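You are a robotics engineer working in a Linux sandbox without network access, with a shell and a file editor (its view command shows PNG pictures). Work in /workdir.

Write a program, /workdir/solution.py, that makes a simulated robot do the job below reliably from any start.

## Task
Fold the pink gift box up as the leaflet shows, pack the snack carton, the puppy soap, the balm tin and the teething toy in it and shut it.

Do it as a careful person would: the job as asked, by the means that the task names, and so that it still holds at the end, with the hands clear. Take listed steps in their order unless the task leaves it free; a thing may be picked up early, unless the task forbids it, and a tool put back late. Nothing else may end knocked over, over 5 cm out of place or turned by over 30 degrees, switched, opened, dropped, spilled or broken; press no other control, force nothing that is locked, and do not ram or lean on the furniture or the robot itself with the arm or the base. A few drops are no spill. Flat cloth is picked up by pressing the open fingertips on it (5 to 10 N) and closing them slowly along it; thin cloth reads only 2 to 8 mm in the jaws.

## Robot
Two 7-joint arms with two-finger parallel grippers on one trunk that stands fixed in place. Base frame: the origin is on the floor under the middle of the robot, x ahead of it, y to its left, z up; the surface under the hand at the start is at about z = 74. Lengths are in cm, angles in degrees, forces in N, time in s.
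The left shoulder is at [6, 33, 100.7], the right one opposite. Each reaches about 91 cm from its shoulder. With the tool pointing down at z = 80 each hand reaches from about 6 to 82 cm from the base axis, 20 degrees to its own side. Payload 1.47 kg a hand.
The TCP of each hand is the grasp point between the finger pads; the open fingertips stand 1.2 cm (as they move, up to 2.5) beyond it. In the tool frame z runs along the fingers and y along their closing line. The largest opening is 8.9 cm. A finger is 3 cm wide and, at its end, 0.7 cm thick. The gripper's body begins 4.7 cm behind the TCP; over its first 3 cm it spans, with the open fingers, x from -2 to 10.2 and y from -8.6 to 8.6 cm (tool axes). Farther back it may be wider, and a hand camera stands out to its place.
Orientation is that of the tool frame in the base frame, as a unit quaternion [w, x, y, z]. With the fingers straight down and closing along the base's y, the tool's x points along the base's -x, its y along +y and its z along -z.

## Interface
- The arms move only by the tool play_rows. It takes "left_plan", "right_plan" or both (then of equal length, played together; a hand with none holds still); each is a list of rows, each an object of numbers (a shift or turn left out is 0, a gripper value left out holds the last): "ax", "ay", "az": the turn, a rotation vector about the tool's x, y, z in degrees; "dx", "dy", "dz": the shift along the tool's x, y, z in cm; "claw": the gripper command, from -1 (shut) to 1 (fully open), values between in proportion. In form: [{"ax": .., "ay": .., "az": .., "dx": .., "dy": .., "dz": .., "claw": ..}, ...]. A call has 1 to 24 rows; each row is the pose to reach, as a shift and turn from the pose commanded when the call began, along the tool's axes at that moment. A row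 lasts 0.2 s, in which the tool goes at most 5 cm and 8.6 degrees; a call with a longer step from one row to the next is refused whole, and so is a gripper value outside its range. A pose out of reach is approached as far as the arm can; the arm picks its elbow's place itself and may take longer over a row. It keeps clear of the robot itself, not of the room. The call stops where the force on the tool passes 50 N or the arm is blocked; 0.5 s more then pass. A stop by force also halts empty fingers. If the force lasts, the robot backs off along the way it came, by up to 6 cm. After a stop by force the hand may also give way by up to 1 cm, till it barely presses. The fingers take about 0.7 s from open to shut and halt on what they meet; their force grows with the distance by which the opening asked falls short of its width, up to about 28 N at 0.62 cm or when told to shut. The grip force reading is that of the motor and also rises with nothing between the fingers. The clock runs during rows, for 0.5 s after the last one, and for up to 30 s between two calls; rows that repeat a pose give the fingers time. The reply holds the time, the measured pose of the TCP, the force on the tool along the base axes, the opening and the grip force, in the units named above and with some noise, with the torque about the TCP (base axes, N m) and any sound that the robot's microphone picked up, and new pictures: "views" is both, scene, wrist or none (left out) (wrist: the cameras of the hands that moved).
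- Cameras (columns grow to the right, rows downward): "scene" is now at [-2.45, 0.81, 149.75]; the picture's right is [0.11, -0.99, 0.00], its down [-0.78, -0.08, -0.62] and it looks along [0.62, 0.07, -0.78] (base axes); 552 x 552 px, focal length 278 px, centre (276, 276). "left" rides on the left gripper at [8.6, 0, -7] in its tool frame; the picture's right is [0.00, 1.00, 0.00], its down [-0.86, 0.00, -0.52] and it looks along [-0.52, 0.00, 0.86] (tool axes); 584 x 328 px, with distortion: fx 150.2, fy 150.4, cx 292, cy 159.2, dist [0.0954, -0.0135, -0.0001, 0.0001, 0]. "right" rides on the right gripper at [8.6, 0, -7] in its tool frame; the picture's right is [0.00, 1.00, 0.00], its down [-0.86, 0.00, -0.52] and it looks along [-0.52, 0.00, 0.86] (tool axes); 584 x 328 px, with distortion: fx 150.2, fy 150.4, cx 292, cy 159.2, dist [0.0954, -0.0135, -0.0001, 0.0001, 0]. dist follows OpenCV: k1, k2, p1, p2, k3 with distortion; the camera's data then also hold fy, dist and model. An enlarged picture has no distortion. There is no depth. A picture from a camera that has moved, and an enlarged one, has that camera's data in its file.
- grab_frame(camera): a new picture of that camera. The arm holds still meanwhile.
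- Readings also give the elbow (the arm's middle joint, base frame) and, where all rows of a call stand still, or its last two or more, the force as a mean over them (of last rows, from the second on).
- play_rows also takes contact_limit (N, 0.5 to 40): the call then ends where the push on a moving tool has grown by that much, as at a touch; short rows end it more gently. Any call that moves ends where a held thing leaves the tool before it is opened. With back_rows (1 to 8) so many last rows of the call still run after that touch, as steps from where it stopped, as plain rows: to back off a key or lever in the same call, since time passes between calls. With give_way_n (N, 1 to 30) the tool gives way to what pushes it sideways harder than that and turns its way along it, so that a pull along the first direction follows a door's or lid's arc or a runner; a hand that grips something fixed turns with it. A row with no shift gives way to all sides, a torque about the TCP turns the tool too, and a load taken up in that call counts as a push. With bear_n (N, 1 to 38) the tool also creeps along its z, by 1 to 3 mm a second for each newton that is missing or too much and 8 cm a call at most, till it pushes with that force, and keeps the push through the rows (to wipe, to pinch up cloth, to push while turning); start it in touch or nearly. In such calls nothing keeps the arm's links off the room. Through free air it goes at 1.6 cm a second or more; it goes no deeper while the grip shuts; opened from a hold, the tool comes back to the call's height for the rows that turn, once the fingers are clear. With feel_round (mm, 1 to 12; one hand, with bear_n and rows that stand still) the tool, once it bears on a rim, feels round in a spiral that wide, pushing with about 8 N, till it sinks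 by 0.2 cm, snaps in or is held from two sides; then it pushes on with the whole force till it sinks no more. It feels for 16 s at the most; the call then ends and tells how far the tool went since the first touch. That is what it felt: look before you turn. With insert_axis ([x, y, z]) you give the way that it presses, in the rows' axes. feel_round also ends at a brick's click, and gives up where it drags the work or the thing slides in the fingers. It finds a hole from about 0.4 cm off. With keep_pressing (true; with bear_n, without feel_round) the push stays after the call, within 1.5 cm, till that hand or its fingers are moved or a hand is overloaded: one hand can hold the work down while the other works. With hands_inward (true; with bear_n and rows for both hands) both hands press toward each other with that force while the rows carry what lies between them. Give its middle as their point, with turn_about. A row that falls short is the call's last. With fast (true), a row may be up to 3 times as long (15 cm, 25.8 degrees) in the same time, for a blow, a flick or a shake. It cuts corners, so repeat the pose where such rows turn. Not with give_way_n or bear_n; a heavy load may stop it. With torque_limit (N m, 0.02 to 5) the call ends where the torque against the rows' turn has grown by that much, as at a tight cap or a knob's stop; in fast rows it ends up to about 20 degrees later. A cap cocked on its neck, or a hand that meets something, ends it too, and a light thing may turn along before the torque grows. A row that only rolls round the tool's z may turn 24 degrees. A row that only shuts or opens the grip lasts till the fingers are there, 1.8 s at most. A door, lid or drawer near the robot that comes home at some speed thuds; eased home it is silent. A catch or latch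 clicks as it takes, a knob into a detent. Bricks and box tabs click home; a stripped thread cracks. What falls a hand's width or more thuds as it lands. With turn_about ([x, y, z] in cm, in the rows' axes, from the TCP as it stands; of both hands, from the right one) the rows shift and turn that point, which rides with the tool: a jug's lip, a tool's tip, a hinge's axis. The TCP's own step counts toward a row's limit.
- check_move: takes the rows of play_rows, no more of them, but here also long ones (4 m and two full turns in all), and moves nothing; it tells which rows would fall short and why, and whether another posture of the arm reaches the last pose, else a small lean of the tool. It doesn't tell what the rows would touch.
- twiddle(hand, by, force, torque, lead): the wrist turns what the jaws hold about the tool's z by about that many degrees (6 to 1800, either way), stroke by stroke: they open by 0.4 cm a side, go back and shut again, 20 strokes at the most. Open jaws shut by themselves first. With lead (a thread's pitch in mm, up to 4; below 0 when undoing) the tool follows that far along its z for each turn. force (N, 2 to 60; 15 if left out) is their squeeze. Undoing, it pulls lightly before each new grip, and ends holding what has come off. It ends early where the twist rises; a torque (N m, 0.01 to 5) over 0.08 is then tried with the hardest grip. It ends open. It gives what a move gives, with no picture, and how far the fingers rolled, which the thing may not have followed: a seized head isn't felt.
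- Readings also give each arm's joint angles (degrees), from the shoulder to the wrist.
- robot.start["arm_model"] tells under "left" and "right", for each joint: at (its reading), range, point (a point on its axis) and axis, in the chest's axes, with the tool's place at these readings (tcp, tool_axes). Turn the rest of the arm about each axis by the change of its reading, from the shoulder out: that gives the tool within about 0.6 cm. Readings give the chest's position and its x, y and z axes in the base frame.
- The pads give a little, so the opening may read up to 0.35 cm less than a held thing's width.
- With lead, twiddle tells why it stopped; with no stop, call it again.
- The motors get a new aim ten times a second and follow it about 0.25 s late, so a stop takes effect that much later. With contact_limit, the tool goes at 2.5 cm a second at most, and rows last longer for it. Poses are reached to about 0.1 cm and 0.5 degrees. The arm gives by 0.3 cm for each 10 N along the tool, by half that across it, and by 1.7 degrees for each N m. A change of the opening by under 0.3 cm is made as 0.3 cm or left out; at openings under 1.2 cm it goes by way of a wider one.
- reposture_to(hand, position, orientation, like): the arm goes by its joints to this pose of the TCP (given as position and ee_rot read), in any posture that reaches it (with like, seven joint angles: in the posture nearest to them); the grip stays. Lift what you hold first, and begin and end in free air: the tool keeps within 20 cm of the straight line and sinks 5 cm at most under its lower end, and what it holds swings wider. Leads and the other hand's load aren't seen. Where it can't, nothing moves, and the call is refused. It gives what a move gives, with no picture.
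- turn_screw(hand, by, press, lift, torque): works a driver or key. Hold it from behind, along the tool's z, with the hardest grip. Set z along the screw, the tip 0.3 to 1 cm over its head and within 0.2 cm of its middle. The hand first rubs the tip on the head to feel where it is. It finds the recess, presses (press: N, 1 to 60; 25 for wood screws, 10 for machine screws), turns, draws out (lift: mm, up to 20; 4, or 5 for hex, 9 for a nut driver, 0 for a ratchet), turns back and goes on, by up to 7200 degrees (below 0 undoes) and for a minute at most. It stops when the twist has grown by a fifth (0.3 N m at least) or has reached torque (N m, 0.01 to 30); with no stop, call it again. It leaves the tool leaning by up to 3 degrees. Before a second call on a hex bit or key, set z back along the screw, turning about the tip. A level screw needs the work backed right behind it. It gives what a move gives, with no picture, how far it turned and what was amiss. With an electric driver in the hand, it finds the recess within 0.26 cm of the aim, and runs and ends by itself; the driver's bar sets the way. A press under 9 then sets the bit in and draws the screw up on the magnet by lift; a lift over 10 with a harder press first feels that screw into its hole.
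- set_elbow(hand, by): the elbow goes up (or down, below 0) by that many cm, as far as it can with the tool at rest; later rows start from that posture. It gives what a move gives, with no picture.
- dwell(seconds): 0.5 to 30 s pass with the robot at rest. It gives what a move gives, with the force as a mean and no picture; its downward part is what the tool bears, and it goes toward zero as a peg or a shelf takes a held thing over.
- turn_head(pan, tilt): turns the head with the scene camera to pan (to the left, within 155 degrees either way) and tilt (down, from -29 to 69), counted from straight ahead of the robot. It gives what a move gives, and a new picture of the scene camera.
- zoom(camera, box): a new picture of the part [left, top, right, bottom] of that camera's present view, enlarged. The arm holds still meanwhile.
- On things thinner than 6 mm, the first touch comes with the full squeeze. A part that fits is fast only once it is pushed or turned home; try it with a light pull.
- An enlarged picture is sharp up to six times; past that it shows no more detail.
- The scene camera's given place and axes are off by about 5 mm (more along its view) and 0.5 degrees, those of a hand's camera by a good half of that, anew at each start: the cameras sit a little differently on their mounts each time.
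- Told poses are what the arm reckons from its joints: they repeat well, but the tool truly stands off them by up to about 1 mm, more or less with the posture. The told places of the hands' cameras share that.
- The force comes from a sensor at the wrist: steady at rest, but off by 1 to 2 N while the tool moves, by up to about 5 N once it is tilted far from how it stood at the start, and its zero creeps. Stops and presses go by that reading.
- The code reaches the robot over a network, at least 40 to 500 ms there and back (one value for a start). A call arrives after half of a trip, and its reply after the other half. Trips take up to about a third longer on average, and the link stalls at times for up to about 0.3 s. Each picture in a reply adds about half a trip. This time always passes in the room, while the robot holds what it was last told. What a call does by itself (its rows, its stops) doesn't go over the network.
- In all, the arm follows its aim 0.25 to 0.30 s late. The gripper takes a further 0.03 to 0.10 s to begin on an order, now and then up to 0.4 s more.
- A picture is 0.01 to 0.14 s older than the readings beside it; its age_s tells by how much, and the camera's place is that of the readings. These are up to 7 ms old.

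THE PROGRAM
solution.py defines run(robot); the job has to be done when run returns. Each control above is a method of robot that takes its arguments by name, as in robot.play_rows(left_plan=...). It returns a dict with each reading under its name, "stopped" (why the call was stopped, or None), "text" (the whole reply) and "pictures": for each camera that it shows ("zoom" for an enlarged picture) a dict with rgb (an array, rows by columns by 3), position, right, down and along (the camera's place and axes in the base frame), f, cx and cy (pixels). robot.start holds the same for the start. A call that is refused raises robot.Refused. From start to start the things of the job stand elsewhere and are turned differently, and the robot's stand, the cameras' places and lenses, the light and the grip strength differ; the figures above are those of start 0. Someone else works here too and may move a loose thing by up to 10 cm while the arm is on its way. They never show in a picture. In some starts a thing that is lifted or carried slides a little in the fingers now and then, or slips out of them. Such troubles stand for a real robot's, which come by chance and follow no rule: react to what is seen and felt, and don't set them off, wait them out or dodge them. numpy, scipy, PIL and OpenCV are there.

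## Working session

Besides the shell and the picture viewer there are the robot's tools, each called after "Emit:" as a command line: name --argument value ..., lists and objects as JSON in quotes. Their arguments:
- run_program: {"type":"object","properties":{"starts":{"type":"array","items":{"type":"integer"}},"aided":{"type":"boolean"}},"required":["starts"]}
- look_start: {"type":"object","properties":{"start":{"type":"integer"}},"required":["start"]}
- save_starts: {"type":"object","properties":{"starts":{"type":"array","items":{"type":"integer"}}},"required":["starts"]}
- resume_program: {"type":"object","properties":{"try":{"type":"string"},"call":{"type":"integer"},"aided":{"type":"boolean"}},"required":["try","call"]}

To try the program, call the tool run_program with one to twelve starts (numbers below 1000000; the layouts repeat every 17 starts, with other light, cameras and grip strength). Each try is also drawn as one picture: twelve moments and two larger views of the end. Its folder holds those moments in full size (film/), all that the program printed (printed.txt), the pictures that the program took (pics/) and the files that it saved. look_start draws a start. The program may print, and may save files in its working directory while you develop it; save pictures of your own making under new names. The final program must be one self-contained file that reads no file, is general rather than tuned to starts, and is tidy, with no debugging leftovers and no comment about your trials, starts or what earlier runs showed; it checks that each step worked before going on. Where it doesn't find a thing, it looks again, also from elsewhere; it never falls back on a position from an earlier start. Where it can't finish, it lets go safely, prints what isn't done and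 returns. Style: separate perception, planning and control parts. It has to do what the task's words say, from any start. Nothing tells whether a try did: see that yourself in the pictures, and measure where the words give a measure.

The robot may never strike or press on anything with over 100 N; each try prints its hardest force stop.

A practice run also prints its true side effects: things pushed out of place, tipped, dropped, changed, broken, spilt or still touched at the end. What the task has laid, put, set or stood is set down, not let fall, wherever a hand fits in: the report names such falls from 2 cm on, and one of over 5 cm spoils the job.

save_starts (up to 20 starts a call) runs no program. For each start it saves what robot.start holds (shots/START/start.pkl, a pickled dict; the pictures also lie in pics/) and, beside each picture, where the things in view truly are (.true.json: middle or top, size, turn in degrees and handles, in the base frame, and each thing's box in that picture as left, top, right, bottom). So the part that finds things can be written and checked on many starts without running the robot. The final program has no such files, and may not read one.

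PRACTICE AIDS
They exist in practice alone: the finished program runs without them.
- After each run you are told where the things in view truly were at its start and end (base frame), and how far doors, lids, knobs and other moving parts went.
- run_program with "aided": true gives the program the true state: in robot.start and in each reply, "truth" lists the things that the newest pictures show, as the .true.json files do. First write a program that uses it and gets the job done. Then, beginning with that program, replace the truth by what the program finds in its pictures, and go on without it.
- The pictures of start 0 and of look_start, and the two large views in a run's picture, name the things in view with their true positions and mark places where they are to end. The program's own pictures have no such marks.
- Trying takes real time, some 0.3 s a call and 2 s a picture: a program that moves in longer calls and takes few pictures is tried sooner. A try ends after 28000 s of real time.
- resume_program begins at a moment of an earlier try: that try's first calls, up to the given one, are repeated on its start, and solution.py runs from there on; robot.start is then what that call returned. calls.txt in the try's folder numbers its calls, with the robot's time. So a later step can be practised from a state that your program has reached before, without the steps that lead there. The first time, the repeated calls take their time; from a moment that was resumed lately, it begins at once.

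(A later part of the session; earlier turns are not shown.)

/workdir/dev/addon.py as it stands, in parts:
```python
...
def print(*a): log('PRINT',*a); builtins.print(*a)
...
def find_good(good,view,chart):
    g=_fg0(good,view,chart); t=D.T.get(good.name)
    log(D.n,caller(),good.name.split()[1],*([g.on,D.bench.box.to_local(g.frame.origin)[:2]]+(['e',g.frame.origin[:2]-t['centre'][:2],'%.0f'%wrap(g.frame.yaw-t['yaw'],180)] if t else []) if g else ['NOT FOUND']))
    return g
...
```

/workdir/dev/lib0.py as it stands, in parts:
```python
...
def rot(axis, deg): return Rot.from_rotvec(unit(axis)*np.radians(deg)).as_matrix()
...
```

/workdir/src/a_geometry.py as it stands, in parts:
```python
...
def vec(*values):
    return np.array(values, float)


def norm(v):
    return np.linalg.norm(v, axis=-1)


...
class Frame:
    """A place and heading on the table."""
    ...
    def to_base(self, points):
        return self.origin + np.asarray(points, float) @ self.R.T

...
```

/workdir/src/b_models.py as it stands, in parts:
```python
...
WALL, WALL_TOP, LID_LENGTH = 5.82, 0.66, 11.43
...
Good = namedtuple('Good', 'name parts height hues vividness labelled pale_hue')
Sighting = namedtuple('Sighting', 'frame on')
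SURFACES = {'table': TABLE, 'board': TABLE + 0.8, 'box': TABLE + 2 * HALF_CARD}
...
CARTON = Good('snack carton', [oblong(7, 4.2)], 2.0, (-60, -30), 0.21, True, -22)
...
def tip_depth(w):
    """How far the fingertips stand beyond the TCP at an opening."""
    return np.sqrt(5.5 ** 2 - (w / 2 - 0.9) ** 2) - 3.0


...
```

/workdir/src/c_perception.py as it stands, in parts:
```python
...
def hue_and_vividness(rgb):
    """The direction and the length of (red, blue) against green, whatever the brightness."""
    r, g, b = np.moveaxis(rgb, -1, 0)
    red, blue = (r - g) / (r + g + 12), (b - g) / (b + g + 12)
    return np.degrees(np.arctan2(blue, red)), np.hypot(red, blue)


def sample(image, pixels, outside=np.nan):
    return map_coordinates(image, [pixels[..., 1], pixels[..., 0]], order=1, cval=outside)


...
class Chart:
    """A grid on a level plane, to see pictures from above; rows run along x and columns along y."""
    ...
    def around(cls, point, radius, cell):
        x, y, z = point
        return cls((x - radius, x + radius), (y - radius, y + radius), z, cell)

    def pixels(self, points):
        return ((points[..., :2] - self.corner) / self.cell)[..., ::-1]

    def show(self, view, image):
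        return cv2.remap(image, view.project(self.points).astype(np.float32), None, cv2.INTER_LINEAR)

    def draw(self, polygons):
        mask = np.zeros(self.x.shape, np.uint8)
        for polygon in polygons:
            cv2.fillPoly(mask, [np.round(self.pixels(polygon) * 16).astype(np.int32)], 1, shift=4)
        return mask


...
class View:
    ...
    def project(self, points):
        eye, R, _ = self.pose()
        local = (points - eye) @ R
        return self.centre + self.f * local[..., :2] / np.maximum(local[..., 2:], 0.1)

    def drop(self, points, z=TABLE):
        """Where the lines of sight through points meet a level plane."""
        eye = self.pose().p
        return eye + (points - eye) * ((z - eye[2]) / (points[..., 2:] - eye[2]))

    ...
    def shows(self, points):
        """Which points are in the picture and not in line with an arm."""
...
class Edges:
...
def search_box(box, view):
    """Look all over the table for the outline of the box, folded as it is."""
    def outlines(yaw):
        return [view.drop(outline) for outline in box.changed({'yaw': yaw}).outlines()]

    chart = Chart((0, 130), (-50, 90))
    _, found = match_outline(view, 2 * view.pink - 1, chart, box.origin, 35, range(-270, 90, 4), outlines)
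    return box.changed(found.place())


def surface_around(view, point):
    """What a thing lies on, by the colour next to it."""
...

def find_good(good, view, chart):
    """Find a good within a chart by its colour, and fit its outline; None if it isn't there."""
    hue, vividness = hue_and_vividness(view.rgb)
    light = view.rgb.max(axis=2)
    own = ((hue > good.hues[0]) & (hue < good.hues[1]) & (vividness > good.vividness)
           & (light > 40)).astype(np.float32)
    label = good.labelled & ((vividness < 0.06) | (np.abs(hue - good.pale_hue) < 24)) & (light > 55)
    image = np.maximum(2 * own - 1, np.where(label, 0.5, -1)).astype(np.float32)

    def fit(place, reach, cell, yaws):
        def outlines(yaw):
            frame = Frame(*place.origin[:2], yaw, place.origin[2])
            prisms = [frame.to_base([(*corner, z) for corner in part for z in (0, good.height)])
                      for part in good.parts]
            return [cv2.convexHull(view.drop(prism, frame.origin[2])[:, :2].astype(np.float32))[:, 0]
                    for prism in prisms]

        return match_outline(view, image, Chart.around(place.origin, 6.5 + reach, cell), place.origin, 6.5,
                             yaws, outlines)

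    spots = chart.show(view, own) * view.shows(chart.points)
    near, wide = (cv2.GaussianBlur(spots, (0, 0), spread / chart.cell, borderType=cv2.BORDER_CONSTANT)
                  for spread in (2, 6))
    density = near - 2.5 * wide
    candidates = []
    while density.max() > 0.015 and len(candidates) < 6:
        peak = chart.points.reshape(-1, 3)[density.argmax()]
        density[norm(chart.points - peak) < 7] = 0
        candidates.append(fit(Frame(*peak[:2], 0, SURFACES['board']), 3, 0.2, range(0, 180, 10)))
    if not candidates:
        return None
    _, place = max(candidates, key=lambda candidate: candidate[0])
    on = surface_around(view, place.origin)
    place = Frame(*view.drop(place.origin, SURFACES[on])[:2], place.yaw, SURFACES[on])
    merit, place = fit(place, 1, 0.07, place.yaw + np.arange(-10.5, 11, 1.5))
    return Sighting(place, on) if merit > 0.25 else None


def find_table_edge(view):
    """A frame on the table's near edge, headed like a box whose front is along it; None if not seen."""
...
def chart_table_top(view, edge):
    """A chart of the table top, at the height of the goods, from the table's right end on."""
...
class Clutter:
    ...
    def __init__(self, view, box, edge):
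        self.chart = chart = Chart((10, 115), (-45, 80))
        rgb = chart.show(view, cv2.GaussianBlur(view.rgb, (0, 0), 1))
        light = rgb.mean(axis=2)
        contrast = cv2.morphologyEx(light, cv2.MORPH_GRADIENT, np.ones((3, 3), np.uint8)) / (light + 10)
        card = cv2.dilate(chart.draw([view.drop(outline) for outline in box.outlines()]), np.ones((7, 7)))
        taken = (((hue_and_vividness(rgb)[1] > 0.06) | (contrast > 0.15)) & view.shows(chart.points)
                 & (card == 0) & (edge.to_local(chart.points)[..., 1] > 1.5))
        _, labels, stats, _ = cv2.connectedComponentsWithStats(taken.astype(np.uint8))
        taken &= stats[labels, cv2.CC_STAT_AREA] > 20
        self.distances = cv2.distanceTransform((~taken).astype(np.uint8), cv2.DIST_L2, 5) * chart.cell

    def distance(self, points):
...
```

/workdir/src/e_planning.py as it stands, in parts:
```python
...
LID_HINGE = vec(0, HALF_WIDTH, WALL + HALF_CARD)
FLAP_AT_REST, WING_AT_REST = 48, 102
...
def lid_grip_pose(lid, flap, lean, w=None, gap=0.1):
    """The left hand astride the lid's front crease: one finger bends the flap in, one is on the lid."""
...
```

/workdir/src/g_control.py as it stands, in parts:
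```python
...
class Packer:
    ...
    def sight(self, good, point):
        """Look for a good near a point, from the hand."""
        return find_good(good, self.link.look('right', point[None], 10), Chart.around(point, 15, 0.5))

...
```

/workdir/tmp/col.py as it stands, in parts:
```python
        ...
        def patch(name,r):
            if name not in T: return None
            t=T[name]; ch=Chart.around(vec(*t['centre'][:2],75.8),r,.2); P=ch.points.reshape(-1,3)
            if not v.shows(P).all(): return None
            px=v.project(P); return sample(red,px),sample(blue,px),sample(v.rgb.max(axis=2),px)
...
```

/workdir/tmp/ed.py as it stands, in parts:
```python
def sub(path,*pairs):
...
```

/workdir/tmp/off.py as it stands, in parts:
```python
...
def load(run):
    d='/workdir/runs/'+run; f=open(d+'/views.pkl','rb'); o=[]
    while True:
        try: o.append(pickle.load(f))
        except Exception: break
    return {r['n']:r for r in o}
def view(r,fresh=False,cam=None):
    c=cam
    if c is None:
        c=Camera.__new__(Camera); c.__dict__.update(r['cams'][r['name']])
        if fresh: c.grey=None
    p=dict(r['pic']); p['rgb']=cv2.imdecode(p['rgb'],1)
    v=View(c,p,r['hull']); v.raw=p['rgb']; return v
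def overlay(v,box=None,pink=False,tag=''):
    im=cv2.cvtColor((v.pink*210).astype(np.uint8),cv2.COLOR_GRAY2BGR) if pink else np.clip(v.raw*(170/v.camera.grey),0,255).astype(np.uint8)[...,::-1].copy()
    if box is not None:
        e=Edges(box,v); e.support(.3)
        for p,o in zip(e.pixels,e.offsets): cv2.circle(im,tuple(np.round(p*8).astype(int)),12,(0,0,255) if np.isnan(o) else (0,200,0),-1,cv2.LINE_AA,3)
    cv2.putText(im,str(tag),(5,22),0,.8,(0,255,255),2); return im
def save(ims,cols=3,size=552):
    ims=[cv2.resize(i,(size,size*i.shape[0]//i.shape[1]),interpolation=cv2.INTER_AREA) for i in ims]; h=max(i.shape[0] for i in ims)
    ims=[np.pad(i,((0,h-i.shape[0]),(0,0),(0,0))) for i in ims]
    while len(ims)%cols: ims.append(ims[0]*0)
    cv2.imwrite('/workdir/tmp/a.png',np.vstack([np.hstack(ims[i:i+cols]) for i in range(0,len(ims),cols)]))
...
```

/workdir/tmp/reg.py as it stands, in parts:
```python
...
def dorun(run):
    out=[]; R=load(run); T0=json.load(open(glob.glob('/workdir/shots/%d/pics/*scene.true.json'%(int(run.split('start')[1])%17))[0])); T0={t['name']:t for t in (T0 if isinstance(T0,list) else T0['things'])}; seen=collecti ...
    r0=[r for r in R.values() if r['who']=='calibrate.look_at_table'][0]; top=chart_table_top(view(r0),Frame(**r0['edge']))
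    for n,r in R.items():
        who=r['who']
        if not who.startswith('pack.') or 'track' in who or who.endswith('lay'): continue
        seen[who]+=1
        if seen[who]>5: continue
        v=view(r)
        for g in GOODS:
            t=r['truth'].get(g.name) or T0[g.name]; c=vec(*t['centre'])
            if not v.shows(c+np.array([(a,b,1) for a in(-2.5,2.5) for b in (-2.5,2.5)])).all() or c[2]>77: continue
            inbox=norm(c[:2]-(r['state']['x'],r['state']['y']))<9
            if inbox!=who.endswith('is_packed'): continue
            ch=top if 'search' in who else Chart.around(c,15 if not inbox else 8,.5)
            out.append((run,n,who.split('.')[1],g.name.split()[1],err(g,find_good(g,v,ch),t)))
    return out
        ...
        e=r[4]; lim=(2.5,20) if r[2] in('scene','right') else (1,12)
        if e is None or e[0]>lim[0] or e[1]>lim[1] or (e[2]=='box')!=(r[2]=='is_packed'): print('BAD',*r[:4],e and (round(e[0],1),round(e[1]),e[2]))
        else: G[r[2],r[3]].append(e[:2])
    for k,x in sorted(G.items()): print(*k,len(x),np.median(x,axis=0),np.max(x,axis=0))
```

View /workdir/tmp/a.png

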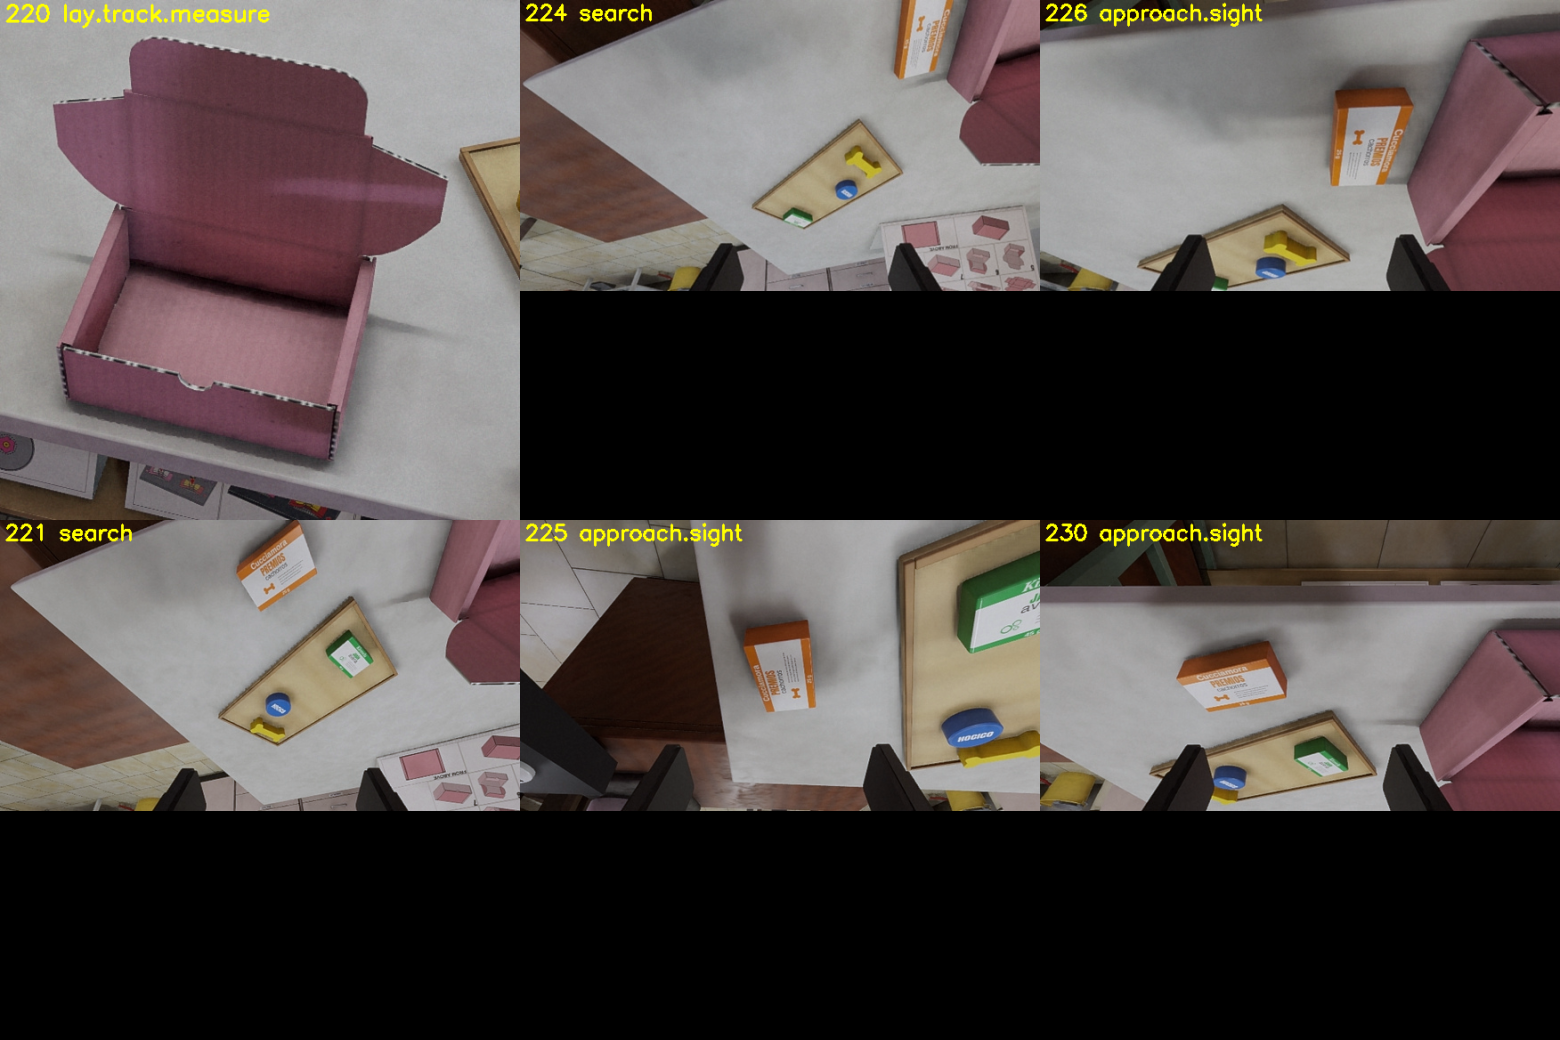

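```bash
cd /workdir && cat tmp/ed.py && cp -r src tmp/src_048 && python3 - <<'E'
exec(open('/workdir/tmp/ed.py').read())
sub('c','''    def draw(self, polygons):''','''    def read(self, view, image):
        """An image from above, with 0 where the view shows nothing."""
        return self.show(view, image.astype(np.float32)) * view.shows(self.points)

    def distances(self, mask):
        """How far each cell is from a mask."""
        return cv2.distanceTransform((~mask).astype(np.uint8), cv2.DIST_L2, 5) * self.cell

    def draw(self, polygons):''',
'def match_outline(view@@@    patch = Chart','''def match_outline(evidence, chart, centre, radius, yaws, outlines):
    """Slide and turn a shape that stands at centre over a chart, till it covers the positive evidence.

    Gives how well it does (1 at best) and its place.
    """
''',
'''    _, found = match_outline(view, 2 * view.pink - 1, chart, box.origin, 35, range(-270, 90, 4), outlines)
''','''    evidence = chart.read(view, 2 * view.pink - 1)
    _, found = match_outline(evidence, chart, box.origin, 35, range(-270, 90, 4), outlines)
''',
'    own = ((hue > good@@@    def fit(place','''    own = (hue > good.hues[0]) & (hue < good.hues[1]) & (vividness > good.vividness) & (light > 40)
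    grey = (vividness < 0.06) & (light > 55)
    label = good.labelled & (grey | (np.abs(hue - good.pale_hue) < 24) & (light > 55))
    image = np.where(own, 1, np.where(label, 0.5, -1))

''',
'        return match_outline(view, image, Chart@@@    near, wide','''        patch = Chart.around(place.origin, 6.5 + reach, cell)
        evidence = patch.read(view, image)
        too_wide_for_a_label = patch.distances(patch.distances(patch.read(view, grey) < 0.5) > 2) < 2.1
        evidence[too_wide_for_a_label & (evidence < 0.75)] = -1
        return match_outline(evidence, patch, place.origin, 6.5, yaws, outlines)

    def rank(candidate):
        merit, place = candidate
        return merit * min(1, sample(near, chart.pixels(place.origin[None]), 0)[0] / 0.12)

    spots = chart.read(view, own)
''',
'max(candidates, key=lambda candidate: candidate[0])','max(candidates, key=rank)',
'''        self.distances = cv2.distanceTransform((~taken).astype(np.uint8), cv2.DIST_L2, 5) * chart.cell
''','''        self.distances = chart.distances(taken)
''')
E
sed -i 's/if seen\[who\]>5: continue/if seen[who]>(5 if run[-2:] not in ("26","29") else 9): continue/' tmp/reg.py; time python3 tmp/reg.py 048 s | tail -n +2
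```

```text
def sub(path,*pairs):
    path='/workdir/src/'+{'a':'a_geometry','b':'b_models','c':'c_perception','e':'e_planning','g':'g_control'}[path]+'.py' if len(path)==1 else path
    s=open(path).read()
    for a,b in zip(pairs[::2],pairs[1::2]):
        if '@@@' in a:
            x,y=a.split('@@@'); assert s.count(x)==1,(s.count(x),x); i=s.index(x); j=s.index(y,i+len(x)) if y else len(s); s=s[:i]+b+s[j:]
        else:
            assert s.count(a)==1,(s.count(a),a); s=s.replace(a,b)
    open(path,'w').write(s)
BAD 048_start17 214 approach carton None
BAD 048_start17 248 pick toy (np.float64(5.6), 39, 'board')
BAD 048_start21 208 search carton (np.float64(42.6), 62, 'table')
BAD 048_start24 242 pick toy (np.float64(7.5), 40, 'board')
BAD 048_start26 226 approach carton None
BAD 048_start26 228 approach carton (np.float64(1.4), 22, 'table')
BAD 048_start26 233 approach carton None
BAD 048_start26 238 approach carton (np.float64(1.3), 6, 'table')
BAD 048_start26 243 approach carton None
BAD 048_start26 248 approach carton (np.float64(1.2), 6, 'table')
BAD 048_start26 250 approach carton (np.float64(1.4), 22, 'table')
BAD 048_start26 255 approach carton None
BAD 048_start29 221 search carton (np.float64(1.2), 30, 'table')
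BAD 048_start29 225 approach carton (np.float64(2.5), 90, 'table')
BAD 048_start29 235 approach carton (np.float64(2.1), 90, 'table')
BAD 048_start29 245 approach carton (np.float64(2.2), 86, 'table')
BAD 048_start29 248 search carton (np.float64(1.2), 30, 'table')
BAD 048_start29 252 approach carton (np.float64(2.1), 89, 'table')
BAD 048_start29 262 approach carton (np.float64(3.5), 74, 'table')
BAD 048_start29 274 search carton None
BAD 048_start29 299 search carton (np.float64(2.0), 90, 'table')
BAD 100 0 scene soap None
BAD 103 0 right soap None
BAD 108 0 scene toy None
BAD 112 0 scene soap None
BAD 117 0 scene soap None
BAD 117 0 right soap None
BAD 120 0 scene soap None
BAD 125 0 scene soap None
BAD 125 0 right soap None
BAD 130 0 scene carton (np.float64(2.8), 4, 'board')
BAD 130 0 scene toy (np.float64(2.8), 2, 'board')
BAD 131 0 right soap (np.float64(0.7), 28, 'board')
BAD 134 0 right soap None
BAD /15 0 scene soap None
BAD /15 0 right soap None
BAD s/6 0 scene soap None
approach carton 9 [0.29 0.5 ] [0.82 9.  ]
approach soap 13 [0.15 2.5 ] [0.41 4.5 ]
approach tin 17 [0.15 0.  ] [0.27 0.  ]
approach toy 16 [0.18 0.75] [0.52 2.  ]
pick carton 4 [0.29 2.75] [0.8 3.5]
pick soap 2 [0.09 1.5 ] [0.14 2.  ]
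pick tin 4 [0.18 0.  ] [0.67 0.  ]
pick toy 2 [0.31 0.5 ] [0.47 0.5 ]
right carton 39 [0.39 4.5 ] [ 1.02 16.  ]
right soap 34 [0.39 1.  ] [2.2 7. ]
right tin 37 [0.53 0.  ] [1.32 0.  ]
right toy 36 [0.31 0.75] [1.04 5.  ]
scene carton 37 [0.88 3.5 ] [ 1.9 16. ]
scene soap 28 [0.87 4.  ] [2.2 9. ]
scene tin 45 [0.84 0.  ] [2.23 0.  ]
scene toy 47 [0.74 1.  ] [ 1.88 15.5 ]
search carton 6 [0.2 1.5] [0.29 3.  ]
search soap 19 [0.09 1.  ] [0.31 4.5 ]
search tin 24 [0.11 0.  ] [0.42 0.  ]
search toy 28 [0.14 1.  ] [0.26 6.5 ]
real	0m29.478s
user	0m51.786s
sys	0m1.152s
```

```bash
cd /workdir && cat > tmp/t1.py <<'E'
exec(open('/workdir/tmp/off.py').read())
ims=[]
for run,n in (('048_start26',226),('048_start29',225),('048_start17',214)):
    R=load(run); v=view(R[n]); good=CARTON
    hue,viv=hue_and_vividness(v.rgb); light=v.rgb.max(2)
    own = (hue > good.hues[0]) & (hue < good.hues[1]) & (viv > good.vividness) & (light > 40)
    t=R[n]['truth'].get(good.name); c=vec(*t['centre']); print(t['centre'],t['yaw'])
    ch=Chart.around(c-Z,8,.04)
    grey=(viv<.06)&(light>55)
    w=ch.distances(ch.distances(ch.read(v,grey)<.5)>2)<2.1
    ims.append(np.clip(ch.show(v,v.rgb),0,255).astype(np.uint8)[...,::-1])
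    ims.append((np.dstack([w*1.,ch.read(v,grey),ch.read(v,own)])*250).astype(np.uint8))
save(ims[::2]+ims[1::2],3,330)
E
python3 tmp/t1.py
```

```text
[47.6, 0.3, 75.0] -3.0
[45.6, -11.5, 75.0] 105.0
[70.1, -13.2, 75.8] 137.0
```

View /workdir/tmp/a.png

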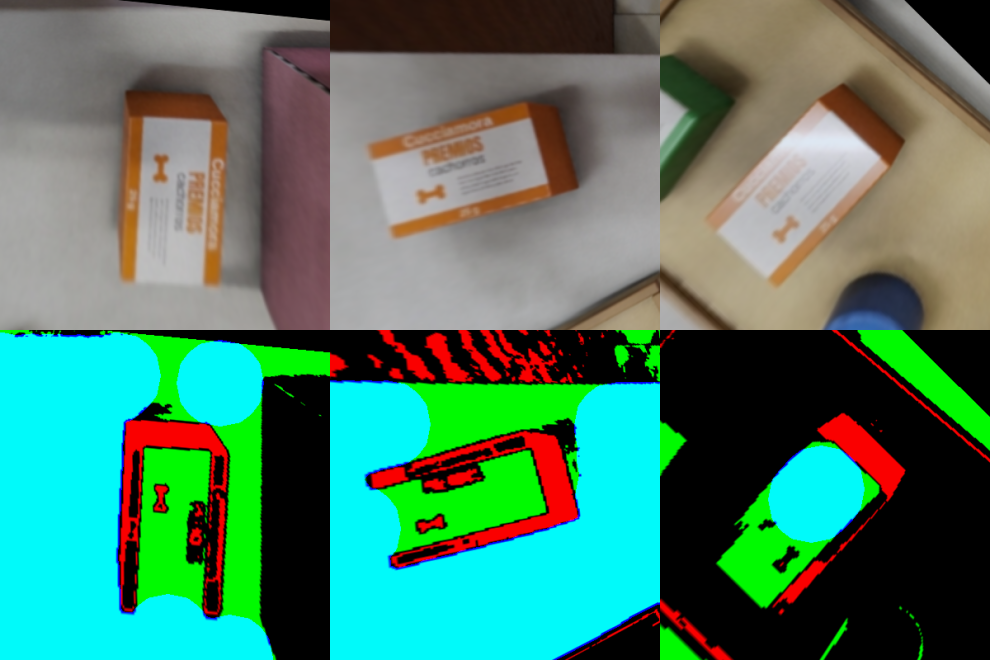

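```bash
cd /workdir && python3 - <<'E'
exec(open('/workdir/tmp/ed.py').read())
sub('c','def find_good(good@@@def find_table_edge','''def find_good(good, view, chart):
    """Find a good within a chart by its colour, and fit its outline; None if it isn't there."""
    hue, vividness = hue_and_vividness(view.rgb)
    light, own_hue = view.rgb.max(axis=2), (hue > good.hues[0]) & (hue < good.hues[1])
    own = own_hue & (vividness > good.vividness) & (light > 40)
    pale = good.labelled & (np.abs(hue - good.pale_hue) < 24) & (vividness > 0.06) & (light > 55)
    white = good.labelled & (vividness <= 0.06) & (light > 55)
    # A white label stands out from the board and from the box, but not from the table.
    images = dict.fromkeys(SURFACES, np.select([own, pale | white], [1, 0.5], -1))
    images['table'] = np.select([own, pale | own_hue & (vividness > 0.06)], [2, 0.5], 0)

    def fit(place, reach, cell, yaws):
        def outlines(yaw):
            frame = Frame(*centre[:2], yaw, centre[2])
            prisms = [frame.to_base([(*corner, z) for corner in part for z in (0, good.height)])
                      for part in good.parts]
            return [cv2.convexHull(view.drop(prism, centre[2])[:, :2].astype(np.float32))[:, 0]
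                    for prism in prisms]

        on = surface_around(view, place)
        centre = view.drop(place, SURFACES[on])
        patch = Chart.around(centre, 6.5 + reach, cell)
        return Sighting(*match_outline(patch.read(view, images[on]), patch, centre, 6.5, yaws, outlines), on)

    spots = chart.read(view, own)
    near, wide = (cv2.GaussianBlur(spots, (0, 0), spread / chart.cell, borderType=cv2.BORDER_CONSTANT)
                  for spread in (2, 6))
    density = near - 2.5 * wide
    candidates = []
    while density.max() > 0.015 and len(candidates) < 6:
        peak = chart.points.reshape(-1, 3)[density.argmax()]
        density[norm(chart.points - peak) < 7] = 0
        candidates.append(fit(peak, 3, 0.2, range(0, 180, 10)))
    refined = [fit(place.origin, 1, 0.07, place.yaw + np.arange(-10.5, 11, 1.5))
               for _, place, _ in sorted(candidates, key=lambda found: -found.merit)[:2]]
    return max((found for found in refined if found.merit > 0.25), key=lambda found: found.merit, default=None)


''','''    def pixels(self, points):''','''    def part(self, point, radius):
        low, high = np.clip([point - radius, point + radius], self.points[0, 0], self.points[-1, -1])
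        return Chart(*zip(low[:2], high[:2] + self.cell), point[2], self.cell)

    def pixels(self, points):''')
sub('b',"'frame on'","'merit frame on'")
sub('g',"Chart.around(point, 15, 0.5))","self.bench.table_top.part(point, 15))")
sub('/workdir/tmp/reg.py',"Chart.around(c,15 if not inbox else 8,.5)","top.part(c,15)","f.on)","f.on,f.merit)","(round(e[0],1),round(e[1]),e[2])","'%.1f %d %s %.2f'%e",".append(e[:2])",".append((*e[:2],-e[3]))")
E
time python3 tmp/reg.py 048 s | tail -n +2; grep -n "found\|Sighting" dev/addon.py | head
```

```text
BAD 048_start17 248 pick toy 5.7 39 board 0.77
BAD 048_start18 243 search carton 37.9 63 table 0.64
BAD 048_start21 208 search carton 42.5 62 table 1.09
BAD 048_start21 215 pick carton 1.1 1 board 0.64
BAD 048_start24 242 pick toy 7.2 44 board 0.74
BAD 048_start26 233 approach carton None
BAD 048_start26 243 approach carton None
BAD 048_start26 255 approach carton None
BAD 100 0 scene soap 1.9 69 board 0.42
BAD 108 0 scene toy None
BAD 129 0 scene soap 0.3 41 board 0.36
BAD 130 0 scene carton 2.8 3 board 0.33
BAD 130 0 scene toy 2.8 1 board 0.68
BAD 131 0 right soap 0.7 28 board 0.25
approach carton 20 [ 0.25  0.5  -0.55] [ 0.39  2.   -0.45]
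approach soap 13 [ 0.16  2.5  -0.69] [ 0.45  4.   -0.65]
approach tin 17 [ 0.14  0.   -0.81] [ 0.25  0.   -0.74]
approach toy 16 [ 0.19  0.5  -0.91] [ 0.53  2.   -0.78]
pick carton 3 [ 0.25  0.5  -0.64] [ 0.78  3.5  -0.62]
pick soap 2 [ 0.09  1.5  -0.74] [ 0.16  2.5  -0.72]
pick tin 4 [ 0.41  0.   -0.83] [ 0.94  0.   -0.78]
pick toy 2 [ 0.33  0.5  -0.83] [ 0.48  0.5  -0.83]
right carton 39 [ 0.37  4.   -0.35] [ 0.99 10.5  -0.28]
right soap 39 [ 0.45  1.5  -0.64] [ 2.19  7.5  -0.45]
right tin 37 [ 0.49  0.   -0.71] [ 1.32  0.   -0.62]
right toy 36 [ 0.33  1.   -0.81] [ 1.05  5.   -0.55]
scene carton 37 [ 0.88  3.5  -0.38] [ 1.92 16.   -0.28]
scene soap 33 [ 0.84  3.5  -0.55] [ 2.17 11.   -0.41]
scene tin 45 [ 0.8   0.   -0.65] [ 2.24  0.   -0.29]
scene toy 47 [ 0.7   1.   -0.73] [ 1.87 15.5  -0.31]
search carton 9 [ 0.22  0.5  -0.43] [ 0.33  3.   -0.36]
search soap 19 [ 0.1   1.   -0.67] [ 0.49  4.5  -0.58]
search tin 24 [ 0.11  0.   -0.81] [ 0.45  0.   -0.71]
search toy 28 [ 0.15  0.75 -0.86] [ 0.25  3.5  -0.79]
real	0m25.050s
user	0m45.098s
sys	0m0.839s
```

```bash
cd /workdir && cat > tmp/t1.py <<'E'
exec(open('/workdir/tmp/off.py').read())
ims=[]
for run,n in (('048_start21',208),('048_start18',243),('048_start26',233),('048_start21',215)):
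    R=load(run); v=view(R[n]); good=CARTON
    r0=[r for r in R.values() if r['who']=='calibrate.look_at_table'][0]; top=chart_table_top(view(r0),Frame(**r0['edge']))
    t=R[n]['truth'].get(good.name); f=find_good(good,v,top)
    print(t and t['centre'],f and (f.frame.origin,f.merit,f.on),top.points[0,0],top.points[-1,-1])
    im=overlay(v,tag=n)
    if f: cv2.circle(im,tuple(v.project(f.frame.origin).astype(int)),12,(0,0,255),2)
    for p in v.project(np.vstack([top.points[::4,0],top.points[0,::4],top.points[-1,::4]])): cv2.circle(im,tuple(np.clip(p,-99,2000).astype(int)),2,(255,0,0),-1)
    ims.append(im)
save(ims,2,500)
E
python3 tmp/t1.py
```

```text
[70.8, -14.6, 75.8] (array([ 51.95, -52.72,  74.  ]), np.float32(1.0854415), 'table') [ 41.4 -58.   75.5] [88.9 54.5 75.5]
[74.3, -18.3, 75.8] (array([ 60.21, -53.44,  74.  ]), np.float32(0.64116603), 'table') [ 51.5 -58.   75.5] [99.5 54.5 75.5]
[47.6, 0.3, 75.0] None [ 42.  -58.   75.5] [89.5 54.5 75.5]
[70.8, -14.6, 75.8] (array([ 70.22, -13.7 ,  74.8 ]), np.float32(0.6448541), 'board') [ 41.4 -58.   75.5] [88.9 54.5 75.5]
```

View /workdir/tmp/a.png

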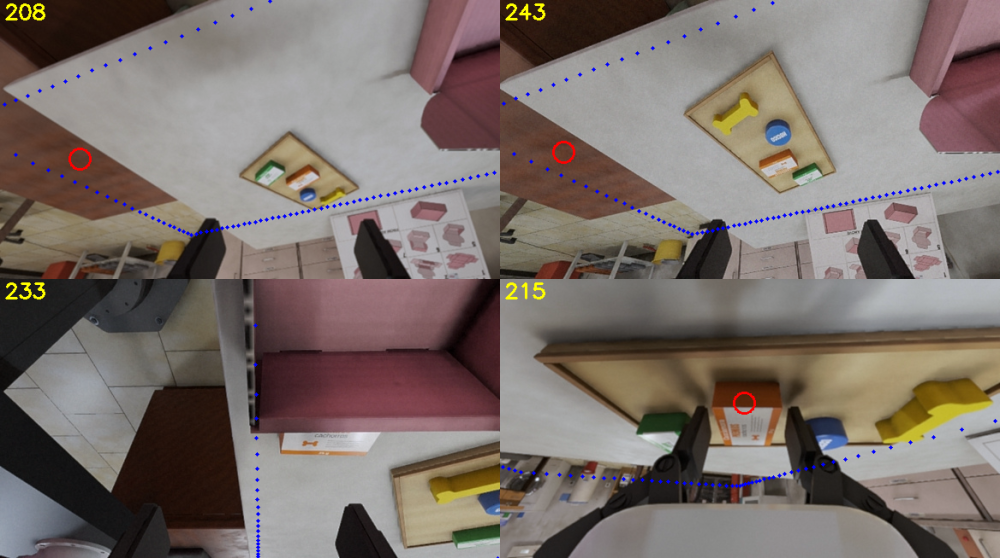

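```bash
cd /workdir && python3 tmp/reg.py s | head -1; python3 - <<'E'
import json,glob
ys=[]
for d in sorted(glob.glob('/workdir/shots/*')):
    j=json.load(open(d+'/pics/000_scene.true.json')); T=j if isinstance(j,list) else j['things']
    ys.append(min(t['centre'][1] for t in T if t['name'] in('snack carton','puppy soap','balm tin','teething toy')))
print(sorted(ys)[:10],[t['name'] for t in T])
E
```

```text
(0, [-37, -35, -36, -37]) (1, [-47, -46, -46, -45]) (2, [-42, -42, -42, -42]) (3, [-46, -47, -48, -47]) (4, [-46, -46, -45]) (5, [-46, -46, -46]) (6, [-55, -56, -56]) (7, [-48, -58, -46]) (8, [-42, -41, -40]) (9, [-40, -42, -40]) (10, [-50, -52, -51]) (11, [-48, -46, -44]) (12, [-36, -36, -36]) (13, [-52, -51, -52]) (14, [-48, -46, -46]) (15, [-58, -57, -56, -55]) (16, [-40, -42, -40, -42])
[-31.9, -31.9, -31.9, -30.7, -30.7, -30.7, -30.7, -29.1, -29.1, -29.1] ['pink gift box', 'snack carton', 'pink gift box inside', 'puppy soap', 'balm tin', 'teething toy', 'pink gift box right front ear', 'pink gift box right outer wall', 'pink gift box front wall', 'pink gift box right wall top', 'pink gift box right inner wall', 'pink gift box right back ear', 'pink gift box back wall', 'pink gift box left front ear', 'pink gift box left outer wall', 'pink gift box right lid wing']
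```

```bash
cd /workdir && python3 - <<'E'
exec(open('/workdir/tmp/ed.py').read())
sub('c','    chart = Chart((near, near + 40), (-60, 0))@@@    return Chart((near, near + 48)','''    chart = Chart((near, near + 40), (-60, -37))
    rgb = chart.show(view, view.rgb)
    table = (hue_and_vividness(rgb)[1] < 0.03) & (rgb.mean(axis=2) > 100) & view.shows(chart.points)
    right_end = chart.y[0, (table - 0.1).sum(axis=0).cumsum().argmin()]
''')
sub('/workdir/tmp/reg.py',"top=chart_table_top(view(r0),Frame(**r0['edge']))","top=chart_table_top(view(r0),Frame(**r0['edge'])); print(run,top.y.min(),end='; ',flush=True)")
E
python3 tmp/reg.py 048 | grep -v "^[a-z]" | cut -c1-200; tmp/lg 048_start24 | grep -n "shut_lid" | head -20; grep "shut_lid" runs/048_start24/detail.txt | cut -c1-230 | head -24
```

```text
048_start18 -44.0; 048_start17 -36.0; 048_start21 -40.0; 048_start24 -39.0; 048_start26 -40.0; 048_start29 -36.0; (0, []) (1, []) (2, []) (3, []) (4, []) (5, []) (6, []) (7, []) (8, []) (9, []) (10, [
BAD 048_start17 248 pick toy 5.7 39 board 0.77
BAD 048_start21 215 pick carton 1.1 1 board 0.64
BAD 048_start24 242 pick toy 7.2 44 board 0.74
BAD 048_start26 233 approach carton None
BAD 048_start26 243 approach carton None
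BAD 048_start26 255 approach carton None
73:350 shut_lid.back_up 0.1 0.1 -0.9 e(-0.08 -0.08 0.1) 0.99
74:360 shut_lid row 4 (left hand): TOUCH
75:369 shut_lid -0.4 0.5 -3.8 e(0.03 -0.09 0.2) 0.82 lid=96/50 flap=90/57 Rfe=84/90
348 shut_lid.back_up.reposture R F1,0,-0 w5.81 Rw=102 |24,32,-15,96,62,73,-20
349 shut_lid.back_up.reposture R F1,0,-0 w0.00 |24,33,-15,96,61,74,-20
# 350 shut_lid.back_up 0.1 0.1 -0.9 e(-0.08 -0.08 0.1) 0.99
351 shut_lid.back_up R F0,0,-1 w0.00 |32,49,-9,85,71,61,-19
352 shut_lid.back_up R F1,-0,-0 w0.00 box(48.0,14.0,74.1 y-91 t0) carton(50.0,10.0,75.3 y179 t0) soap(51.4,17.2,75.2 y88 t0) tin(47.0,18.1,75.2 y98 t0) toy(44.4,11.3,75.2 y88 t0) |33,47,-8,89,71,59,-20
353 shut_lid.straddle_lid L F0,0,-1 w2.41 |30,-19,-12,131,4,65,106
354 shut_lid.straddle_lid L F1,0,-0 w0.00 |32,4,-9,106,6,67,110
355 shut_lid.straddle_lid L F0,-1,3 w5.25 flap=83 lid=4 |32,5,-8,118,6,54,110
356 shut_lid.straddle_lid L F-1,1,3 w4.40 carton(50.0,10.1,75.3 y179 t0) flap=92 back=91 lid=28 |34,-5,-4,143,-5,27,123
# 356 shut_lid.straddle_lid stopped in row 14 (left hand): the held thing left the tool
357 shut_lid.straddle_lid L F-2,-0,4 w4.40 flap=95 |34,-4,-4,143,-5,26,123
358 shut_lid L F-4,2,9 w4.29 box(48.1,14.1,74.2 y-91 t0) tin(47.1,18.2,75.2 y99 t0) toy(44.5,11.4,75.2 y89 t0) flap=101 |33,-4,-3,145,-11,21,128
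359 shut_lid L F-2,1,4 w4.44 box(48.2,14.0,74.1 y-90 t0) carton(50.3,10.1,75.3 y179 t0) tin(47.2,18.1,75.2 y99 t0) toy(44.6,11.3,75.2 y89 t0) flap=94 lid=31 |32,-4,-3,147,-15,18,132
# 359 shut_lid stopped in row 4 (left hand): the held thing left the tool
360 shut_lid L F-3,2,4 w4.40 box(48.4,14.0,74.1 y-90 t0) carton(50.5,10.1,75.3 y180 t0) soap(51.8,17.3,75.2 y89 t0) tin(47.4,18.1,75.2 y99 t0) toy(44.8,11.3,75.2 y89 t0) flap=99 back=90 |32,-4,-3,146,-14,19,131
# 360 shut_lid stopped in row 4 (left hand): TOUCH
361 shut_lid L F-9,1,9 w6.29 box(48.4,14.0,75.8 y-92 t16) carton(50.7,10.0,76.3 y178 t16) soap(52.2,17.2,75.9 y87 t16) tin(48.0,18.2,77.0 y96 t16) toy(45.3,11.5,77.7 y87 t16) flap=90 lid=67 |32,-2,-2,151,-20,13,138
362 shut_lid L F-14,3,11 w6.25 box(48.7,14.1,75.9 y-95 t18) carton(50.9,9.9,76.3 y175 t18) soap(52.7,17.1,75.9 y84 t18) tin(48.6,18.3,77.2 y94 t18) toy(45.5,11.6,78.0 y84 t18) flap=83 lid=77 |32,0,-3,151,-23,10,141
363 shut_lid L F-16,4,10 w6.25 box(49.1,14.0,75.7 y-96 t15) carton(51.1,9.8,76.2 y174 t15) soap(53.2,16.9,75.8 y83 t15) tin(49.3,18.3,76.9 y92 t15) toy(45.8,11.6,77.6 y83 t15) flap=71 back=86 lid=83 |32,1,-4,152,-27,8,144
364 shut_lid dwell box(49.1,14.0,75.7 y-96 t16) carton(51.1,9.8,76.2 y174 t16) soap(53.2,16.9,75.8 y83 t16) tin(49.3,18.3,76.9 y92 t16) toy(45.9,11.6,77.7 y83 t16) flap=69
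365 shut_lid L F0,1,-1 w5.99 box(48.5,14.5,74.1 y-94 t0) carton(50.5,10.4,75.3 y176 t0) soap(52.5,17.6,75.2 y85 t0) tin(48.4,18.8,75.2 y95 t0) toy(45.0,12.0,75.2 y85 t0) flap=57 back=89 lid=50 |33,-14,-1,153,-12,24,131
366 shut_lid L F0,1,-1 w5.96 |24,-38,-24,157,-15,41,101
367 shut_lid R F1,0,-0 w0.00 |24,36,-13,97,64,69,-23
368 shut_lid R F1,-0,-0 w8.88 |41,5,-16,129,56,42,73
```

```bash
cd /workdir && for r in 048_start21 048_start18 048_start17 045_start25 045_start27; do echo $r; grep "shut_lid" runs/$r/detail.txt | grep -v "back_up\| R F" | sed -E 's/(carton|soap|tin|toy)\([^)]*\) ?//g; s/\|.*//; s/shut_lid\.?//; s/\(left hand\)//' | cut -c1-110 | head -$([ $r = 048_start17 -o $r = 048_start18 ] && echo 36 || echo 12); done; python3 - <<'E'
exec(open('/workdir/tmp/off.py').read())
lid=0
for st in ((lid, FLAP_AT_REST, 0, 0), (lid + 3, 70, 0, 0), (lid + 5, 85, 0, 0), (lid + 5, 85, 0, 5),(lid + 15, 86, 0, 5), (lid / 4 + 32, 88, 0), (40, 92, 8), (48, 100, 14)):
    p=lid_grip_pose(*st); t=p.p+p.R[:,2]*tip_depth(p.w)
    print(st,'w %.2f'%p.w,'tips',(t+p.R[:,1]*p.w/2)[1:],(t-p.R[:,1]*p.w/2)[1:],'crease',(LID_HINGE+rot(X,st[0])@vec(3,0,LID_LENGTH))[1:])
E
```

```text
048_start21
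365 straddle_lid L F-0,1,0 w2.41 
366 straddle_lid L F-0,1,-0 w0.00 
367 straddle_lid L F-0,2,3 w5.00 flap=85 back=91 lid=14 
368 straddle_lid L F-3,1,3 w4.07 box(48.4,14.2,74.1 y-92 t0) flap=96 lid=48 
369  L F-4,1,4 w3.89 box(48.5,14.3,74.1 y-93 t0) flap=116 lid=50 
370  L F-3,2,5 w5.25 lid=64 
371  L F1,1,2 w5.96 box(47.5,14.3,74.1 y-94 t0) flap=103 lid=69 
372  L F0,1,3 w5.96 flap=98 lid=80 
373  L F0,0,4 w5.99 flap=91 lid=89 
374  dwell
375  L F0,0,0 w5.96 
376  L F-0,1,0 w5.96 
048_start18
390 straddle_lid L F0,0,-2 w2.40 
391 straddle_lid L F0,1,-1 w0.00 
392 straddle_lid L F0,1,2 w5.05 flap=86 back=91 lid=14 
393 straddle_lid L F-2,1,2 w4.08 box(58.1,14.1,74.1 y-91 t0) flap=99 lid=49 
394  L F-6,1,3 w3.92 box(58.3,14.2,74.2 y-92 t0) flap=116 lid=52 
395  L F-6,2,5 w5.08 lid=66 
396  L F2,0,1 w5.83 box(57.1,14.0,74.1 y-93 t0) flap=103 lid=70 
397  L F-1,1,9 w6.13 lid=76 
398  L F0,1,0 w5.99 box(57.3,14.0,74.1 y-92 t0) flap=98 lid=80 
# 398  stopped in row 4 : TOUCH
399  dwell
400  L F0,0,-1 w5.99 
401  L F0,1,-1 w5.99 
# 404  0.0 -0.7 -1.8 e(-0.02 -0.03 0.2) 0.87 front=73/90 lid=80/80 flap=92/98 Rbe=84/90
# 405  -0.1 -0.8 -1.2 e(-0.09 0.08 0.8) 0.81 front=78/90 lid=81/80 flap=48/98 Rbe=81/90
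411 straddle_lid L F0,1,-1 w7.45 
412 straddle_lid L F0,0,-1 w4.72 
413 straddle_lid L F0,1,-1 w4.13 
414  L F0,1,-1 w3.83 
415  L F0,0,-1 w5.05 lid=84 flap=95 
# 415  stopped in row 12 : TOUCH
416  L F1,1,-1 w5.99 
417  L F0,1,-1 w5.99 
418  L F0,1,1 w6.05 flap=89 lid=90 
419  dwell
420  L F0,0,-1 w5.99 
421  L F1,0,-1 w5.99 
# 424  0.1 -0.8 -2.0 e(-0.03 -0.07 0.0) 0.98 lid=89/90 Lw=108/102 Rfe=83/90 Rbe=82/90
048_start17
367 straddle_lid L F-2,0,1 w2.40 
368 straddle_lid L F-1,0,1 w0.00 
369 straddle_lid L F-2,-0,4 w5.21 flap=87 lid=4 
370 straddle_lid L F-3,1,4 w4.29 flap=93 back=91 lid=25 
# 370 straddle_lid stopped in row 12 : the held thing left the tool
371 straddle_lid L F-3,0,5 w4.29 flap=98 lid=30 
372  L F-6,1,10 w4.21 box(53.3,14.1,74.2 y-91 t0) flap=102 lid=28 
373  L F-5,0,6 w4.83 box(53.3,13.9,75.1 y-91 t9) back=88 lid=48 
# 373  stopped in row 10 : TOUCH
374  L F-9,1,10 w6.32 box(53.6,14.1,75.5 y-93 t14) flap=96 back=87 lid=68 
375  L F-16,2,20 w6.37 box(53.8,13.9,75.1 y-94 t9) flap=93 back=85 lid=70 
376  L F-23,4,22 w6.29 box(54.7,13.7,74.4 y-95 t2) 
377  dwell box(54.8,13.7,74.3 y-95 t2) flap=91 front=88
378  L F-2,0,2 w6.05 box(54.1,14.4,74.1 y-96 t0) flap=69 back=89 lid=44 
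379  L F-1,0,1 w5.99 front=89 
# 382 track.measure NOFIT right 0.75 e(0.09 -0.13 0.3)
# 384  -0.2 1.1 -6.9 e(0.09 -0.16 0.3) 0.97 lid=42/42 flap=90/59 Lfe=96/90 Rfe=83/90 Rbe=84/90
# 385  -0.2 1.1 -6.8 e(0.08 -0.15 0.4) 0.94 lid=41/42 flap=49/59 Lfe=96/90 Rfe=84/90 Rbe=84/90
391 straddle_lid L F-1,0,1 w5.99 
392 straddle_lid L F-1,0,1 w3.43 
393 straddle_lid L F-4,1,3 w4.13 flap=95 lid=50 
394  L F-5,2,3 w3.89 box(54.2,14.4,74.2 y-97 t0) flap=115 lid=53 
395  L F-5,1,3 w5.00 box(54.2,14.3,74.1 y-97 t0) lid=70 
396  L F0,-0,2 w6.05 box(53.3,14.4,74.1 y-99 t0) flap=102 
397  L F-2,0,4 w5.99 flap=97 lid=81 
398  L F-2,0,3 w5.99 flap=89 lid=91 
399  dwell
400  L F-1,0,1 w5.99 
401  L F-1,-0,1 w5.99 
# 404  -0.3 0.2 -8.7 e(-0.11 -0.10 0.5) 0.98 lid=89/91 Lfe=96/90 Rfe=81/90 Rbe=80/90
045_start25
359 straddle_lid L F0,0,1 w2.40 
360 straddle_lid L F0,1,1 w0.00 
361 straddle_lid L F0,-0,3 w4.97 flap=87 lid=16 
362 straddle_lid L F-3,0,3 w4.08 flap=97 lid=48 
363  L F-5,0,4 w3.89 flap=116 lid=51 
364  L F-4,-0,2 w5.16 flap=114 lid=69 
365  L F0,-0,2 w5.83 box(47.1,14.0,74.1 y-94 t0) flap=102 
366  L F-1,0,3 w5.83 flap=97 lid=82 
367  L F-1,-1,2 w5.83 flap=88 lid=91 
368  dwell
369  L F-0,-0,0 w5.83 
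370  L F-0,0,0 w5.83 
045_start27
375 straddle_lid L F0,1,-1 w2.39 
376 straddle_lid L F0,0,-1 w0.00 
377 straddle_lid L F0,1,3 w5.04 flap=84 lid=15 
378 straddle_lid L F-3,2,2 w4.25 box(48.5,14.2,74.1 y-91 t0) flap=93 lid=50 
379  L F-4,1,3 w3.80 flap=116 
380  L F-4,2,5 w5.17 lid=64 
381  L F1,-0,2 w5.89 box(47.4,14.1,74.1 y-93 t0) flap=103 lid=68 
382  L F-2,3,12 w6.08 lid=73 
383  L F-0,2,1 w6.05 flap=89 lid=90 
384  dwell
385  L F0,1,-0 w5.99 
386  L F-0,1,-0 w5.99 
(0, 48, 0, 0) w 0.00 tips [ 3.97 20.01] [ 3.97 20.01] crease [ 5.9  17.38]
(3, 70, 0, 0) w 0.00 tips [ 2.37 18.72] [ 2.37 18.72] crease [ 5.3  17.36]
(5, 85, 0, 0) w 0.00 tips [ 1.7  17.59] [ 1.7  17.59] crease [ 4.9  17.34]
(5, 85, 0, 5) w 5.00 tips [ 6.7  17.59] [ 1.7  17.59] crease [ 4.9  17.34]
(15, 86, 0, 5) w 5.00 tips [ 4.78 16.51] [-0.22 16.51] crease [ 2.94 16.99]
(32.0, 88, 0) w 4.04 tips [ 1.04 14.16] [-2.99 14.16] crease [-0.16 15.64]
(40, 92, 8) w 4.05 tips [ 0.1  13.22] [-3.91 12.66] crease [-1.45 14.71]
(48, 100, 14) w 4.11 tips [-0.41 11.94] [-4.39 10.95] crease [-2.59 13.6 ]
```

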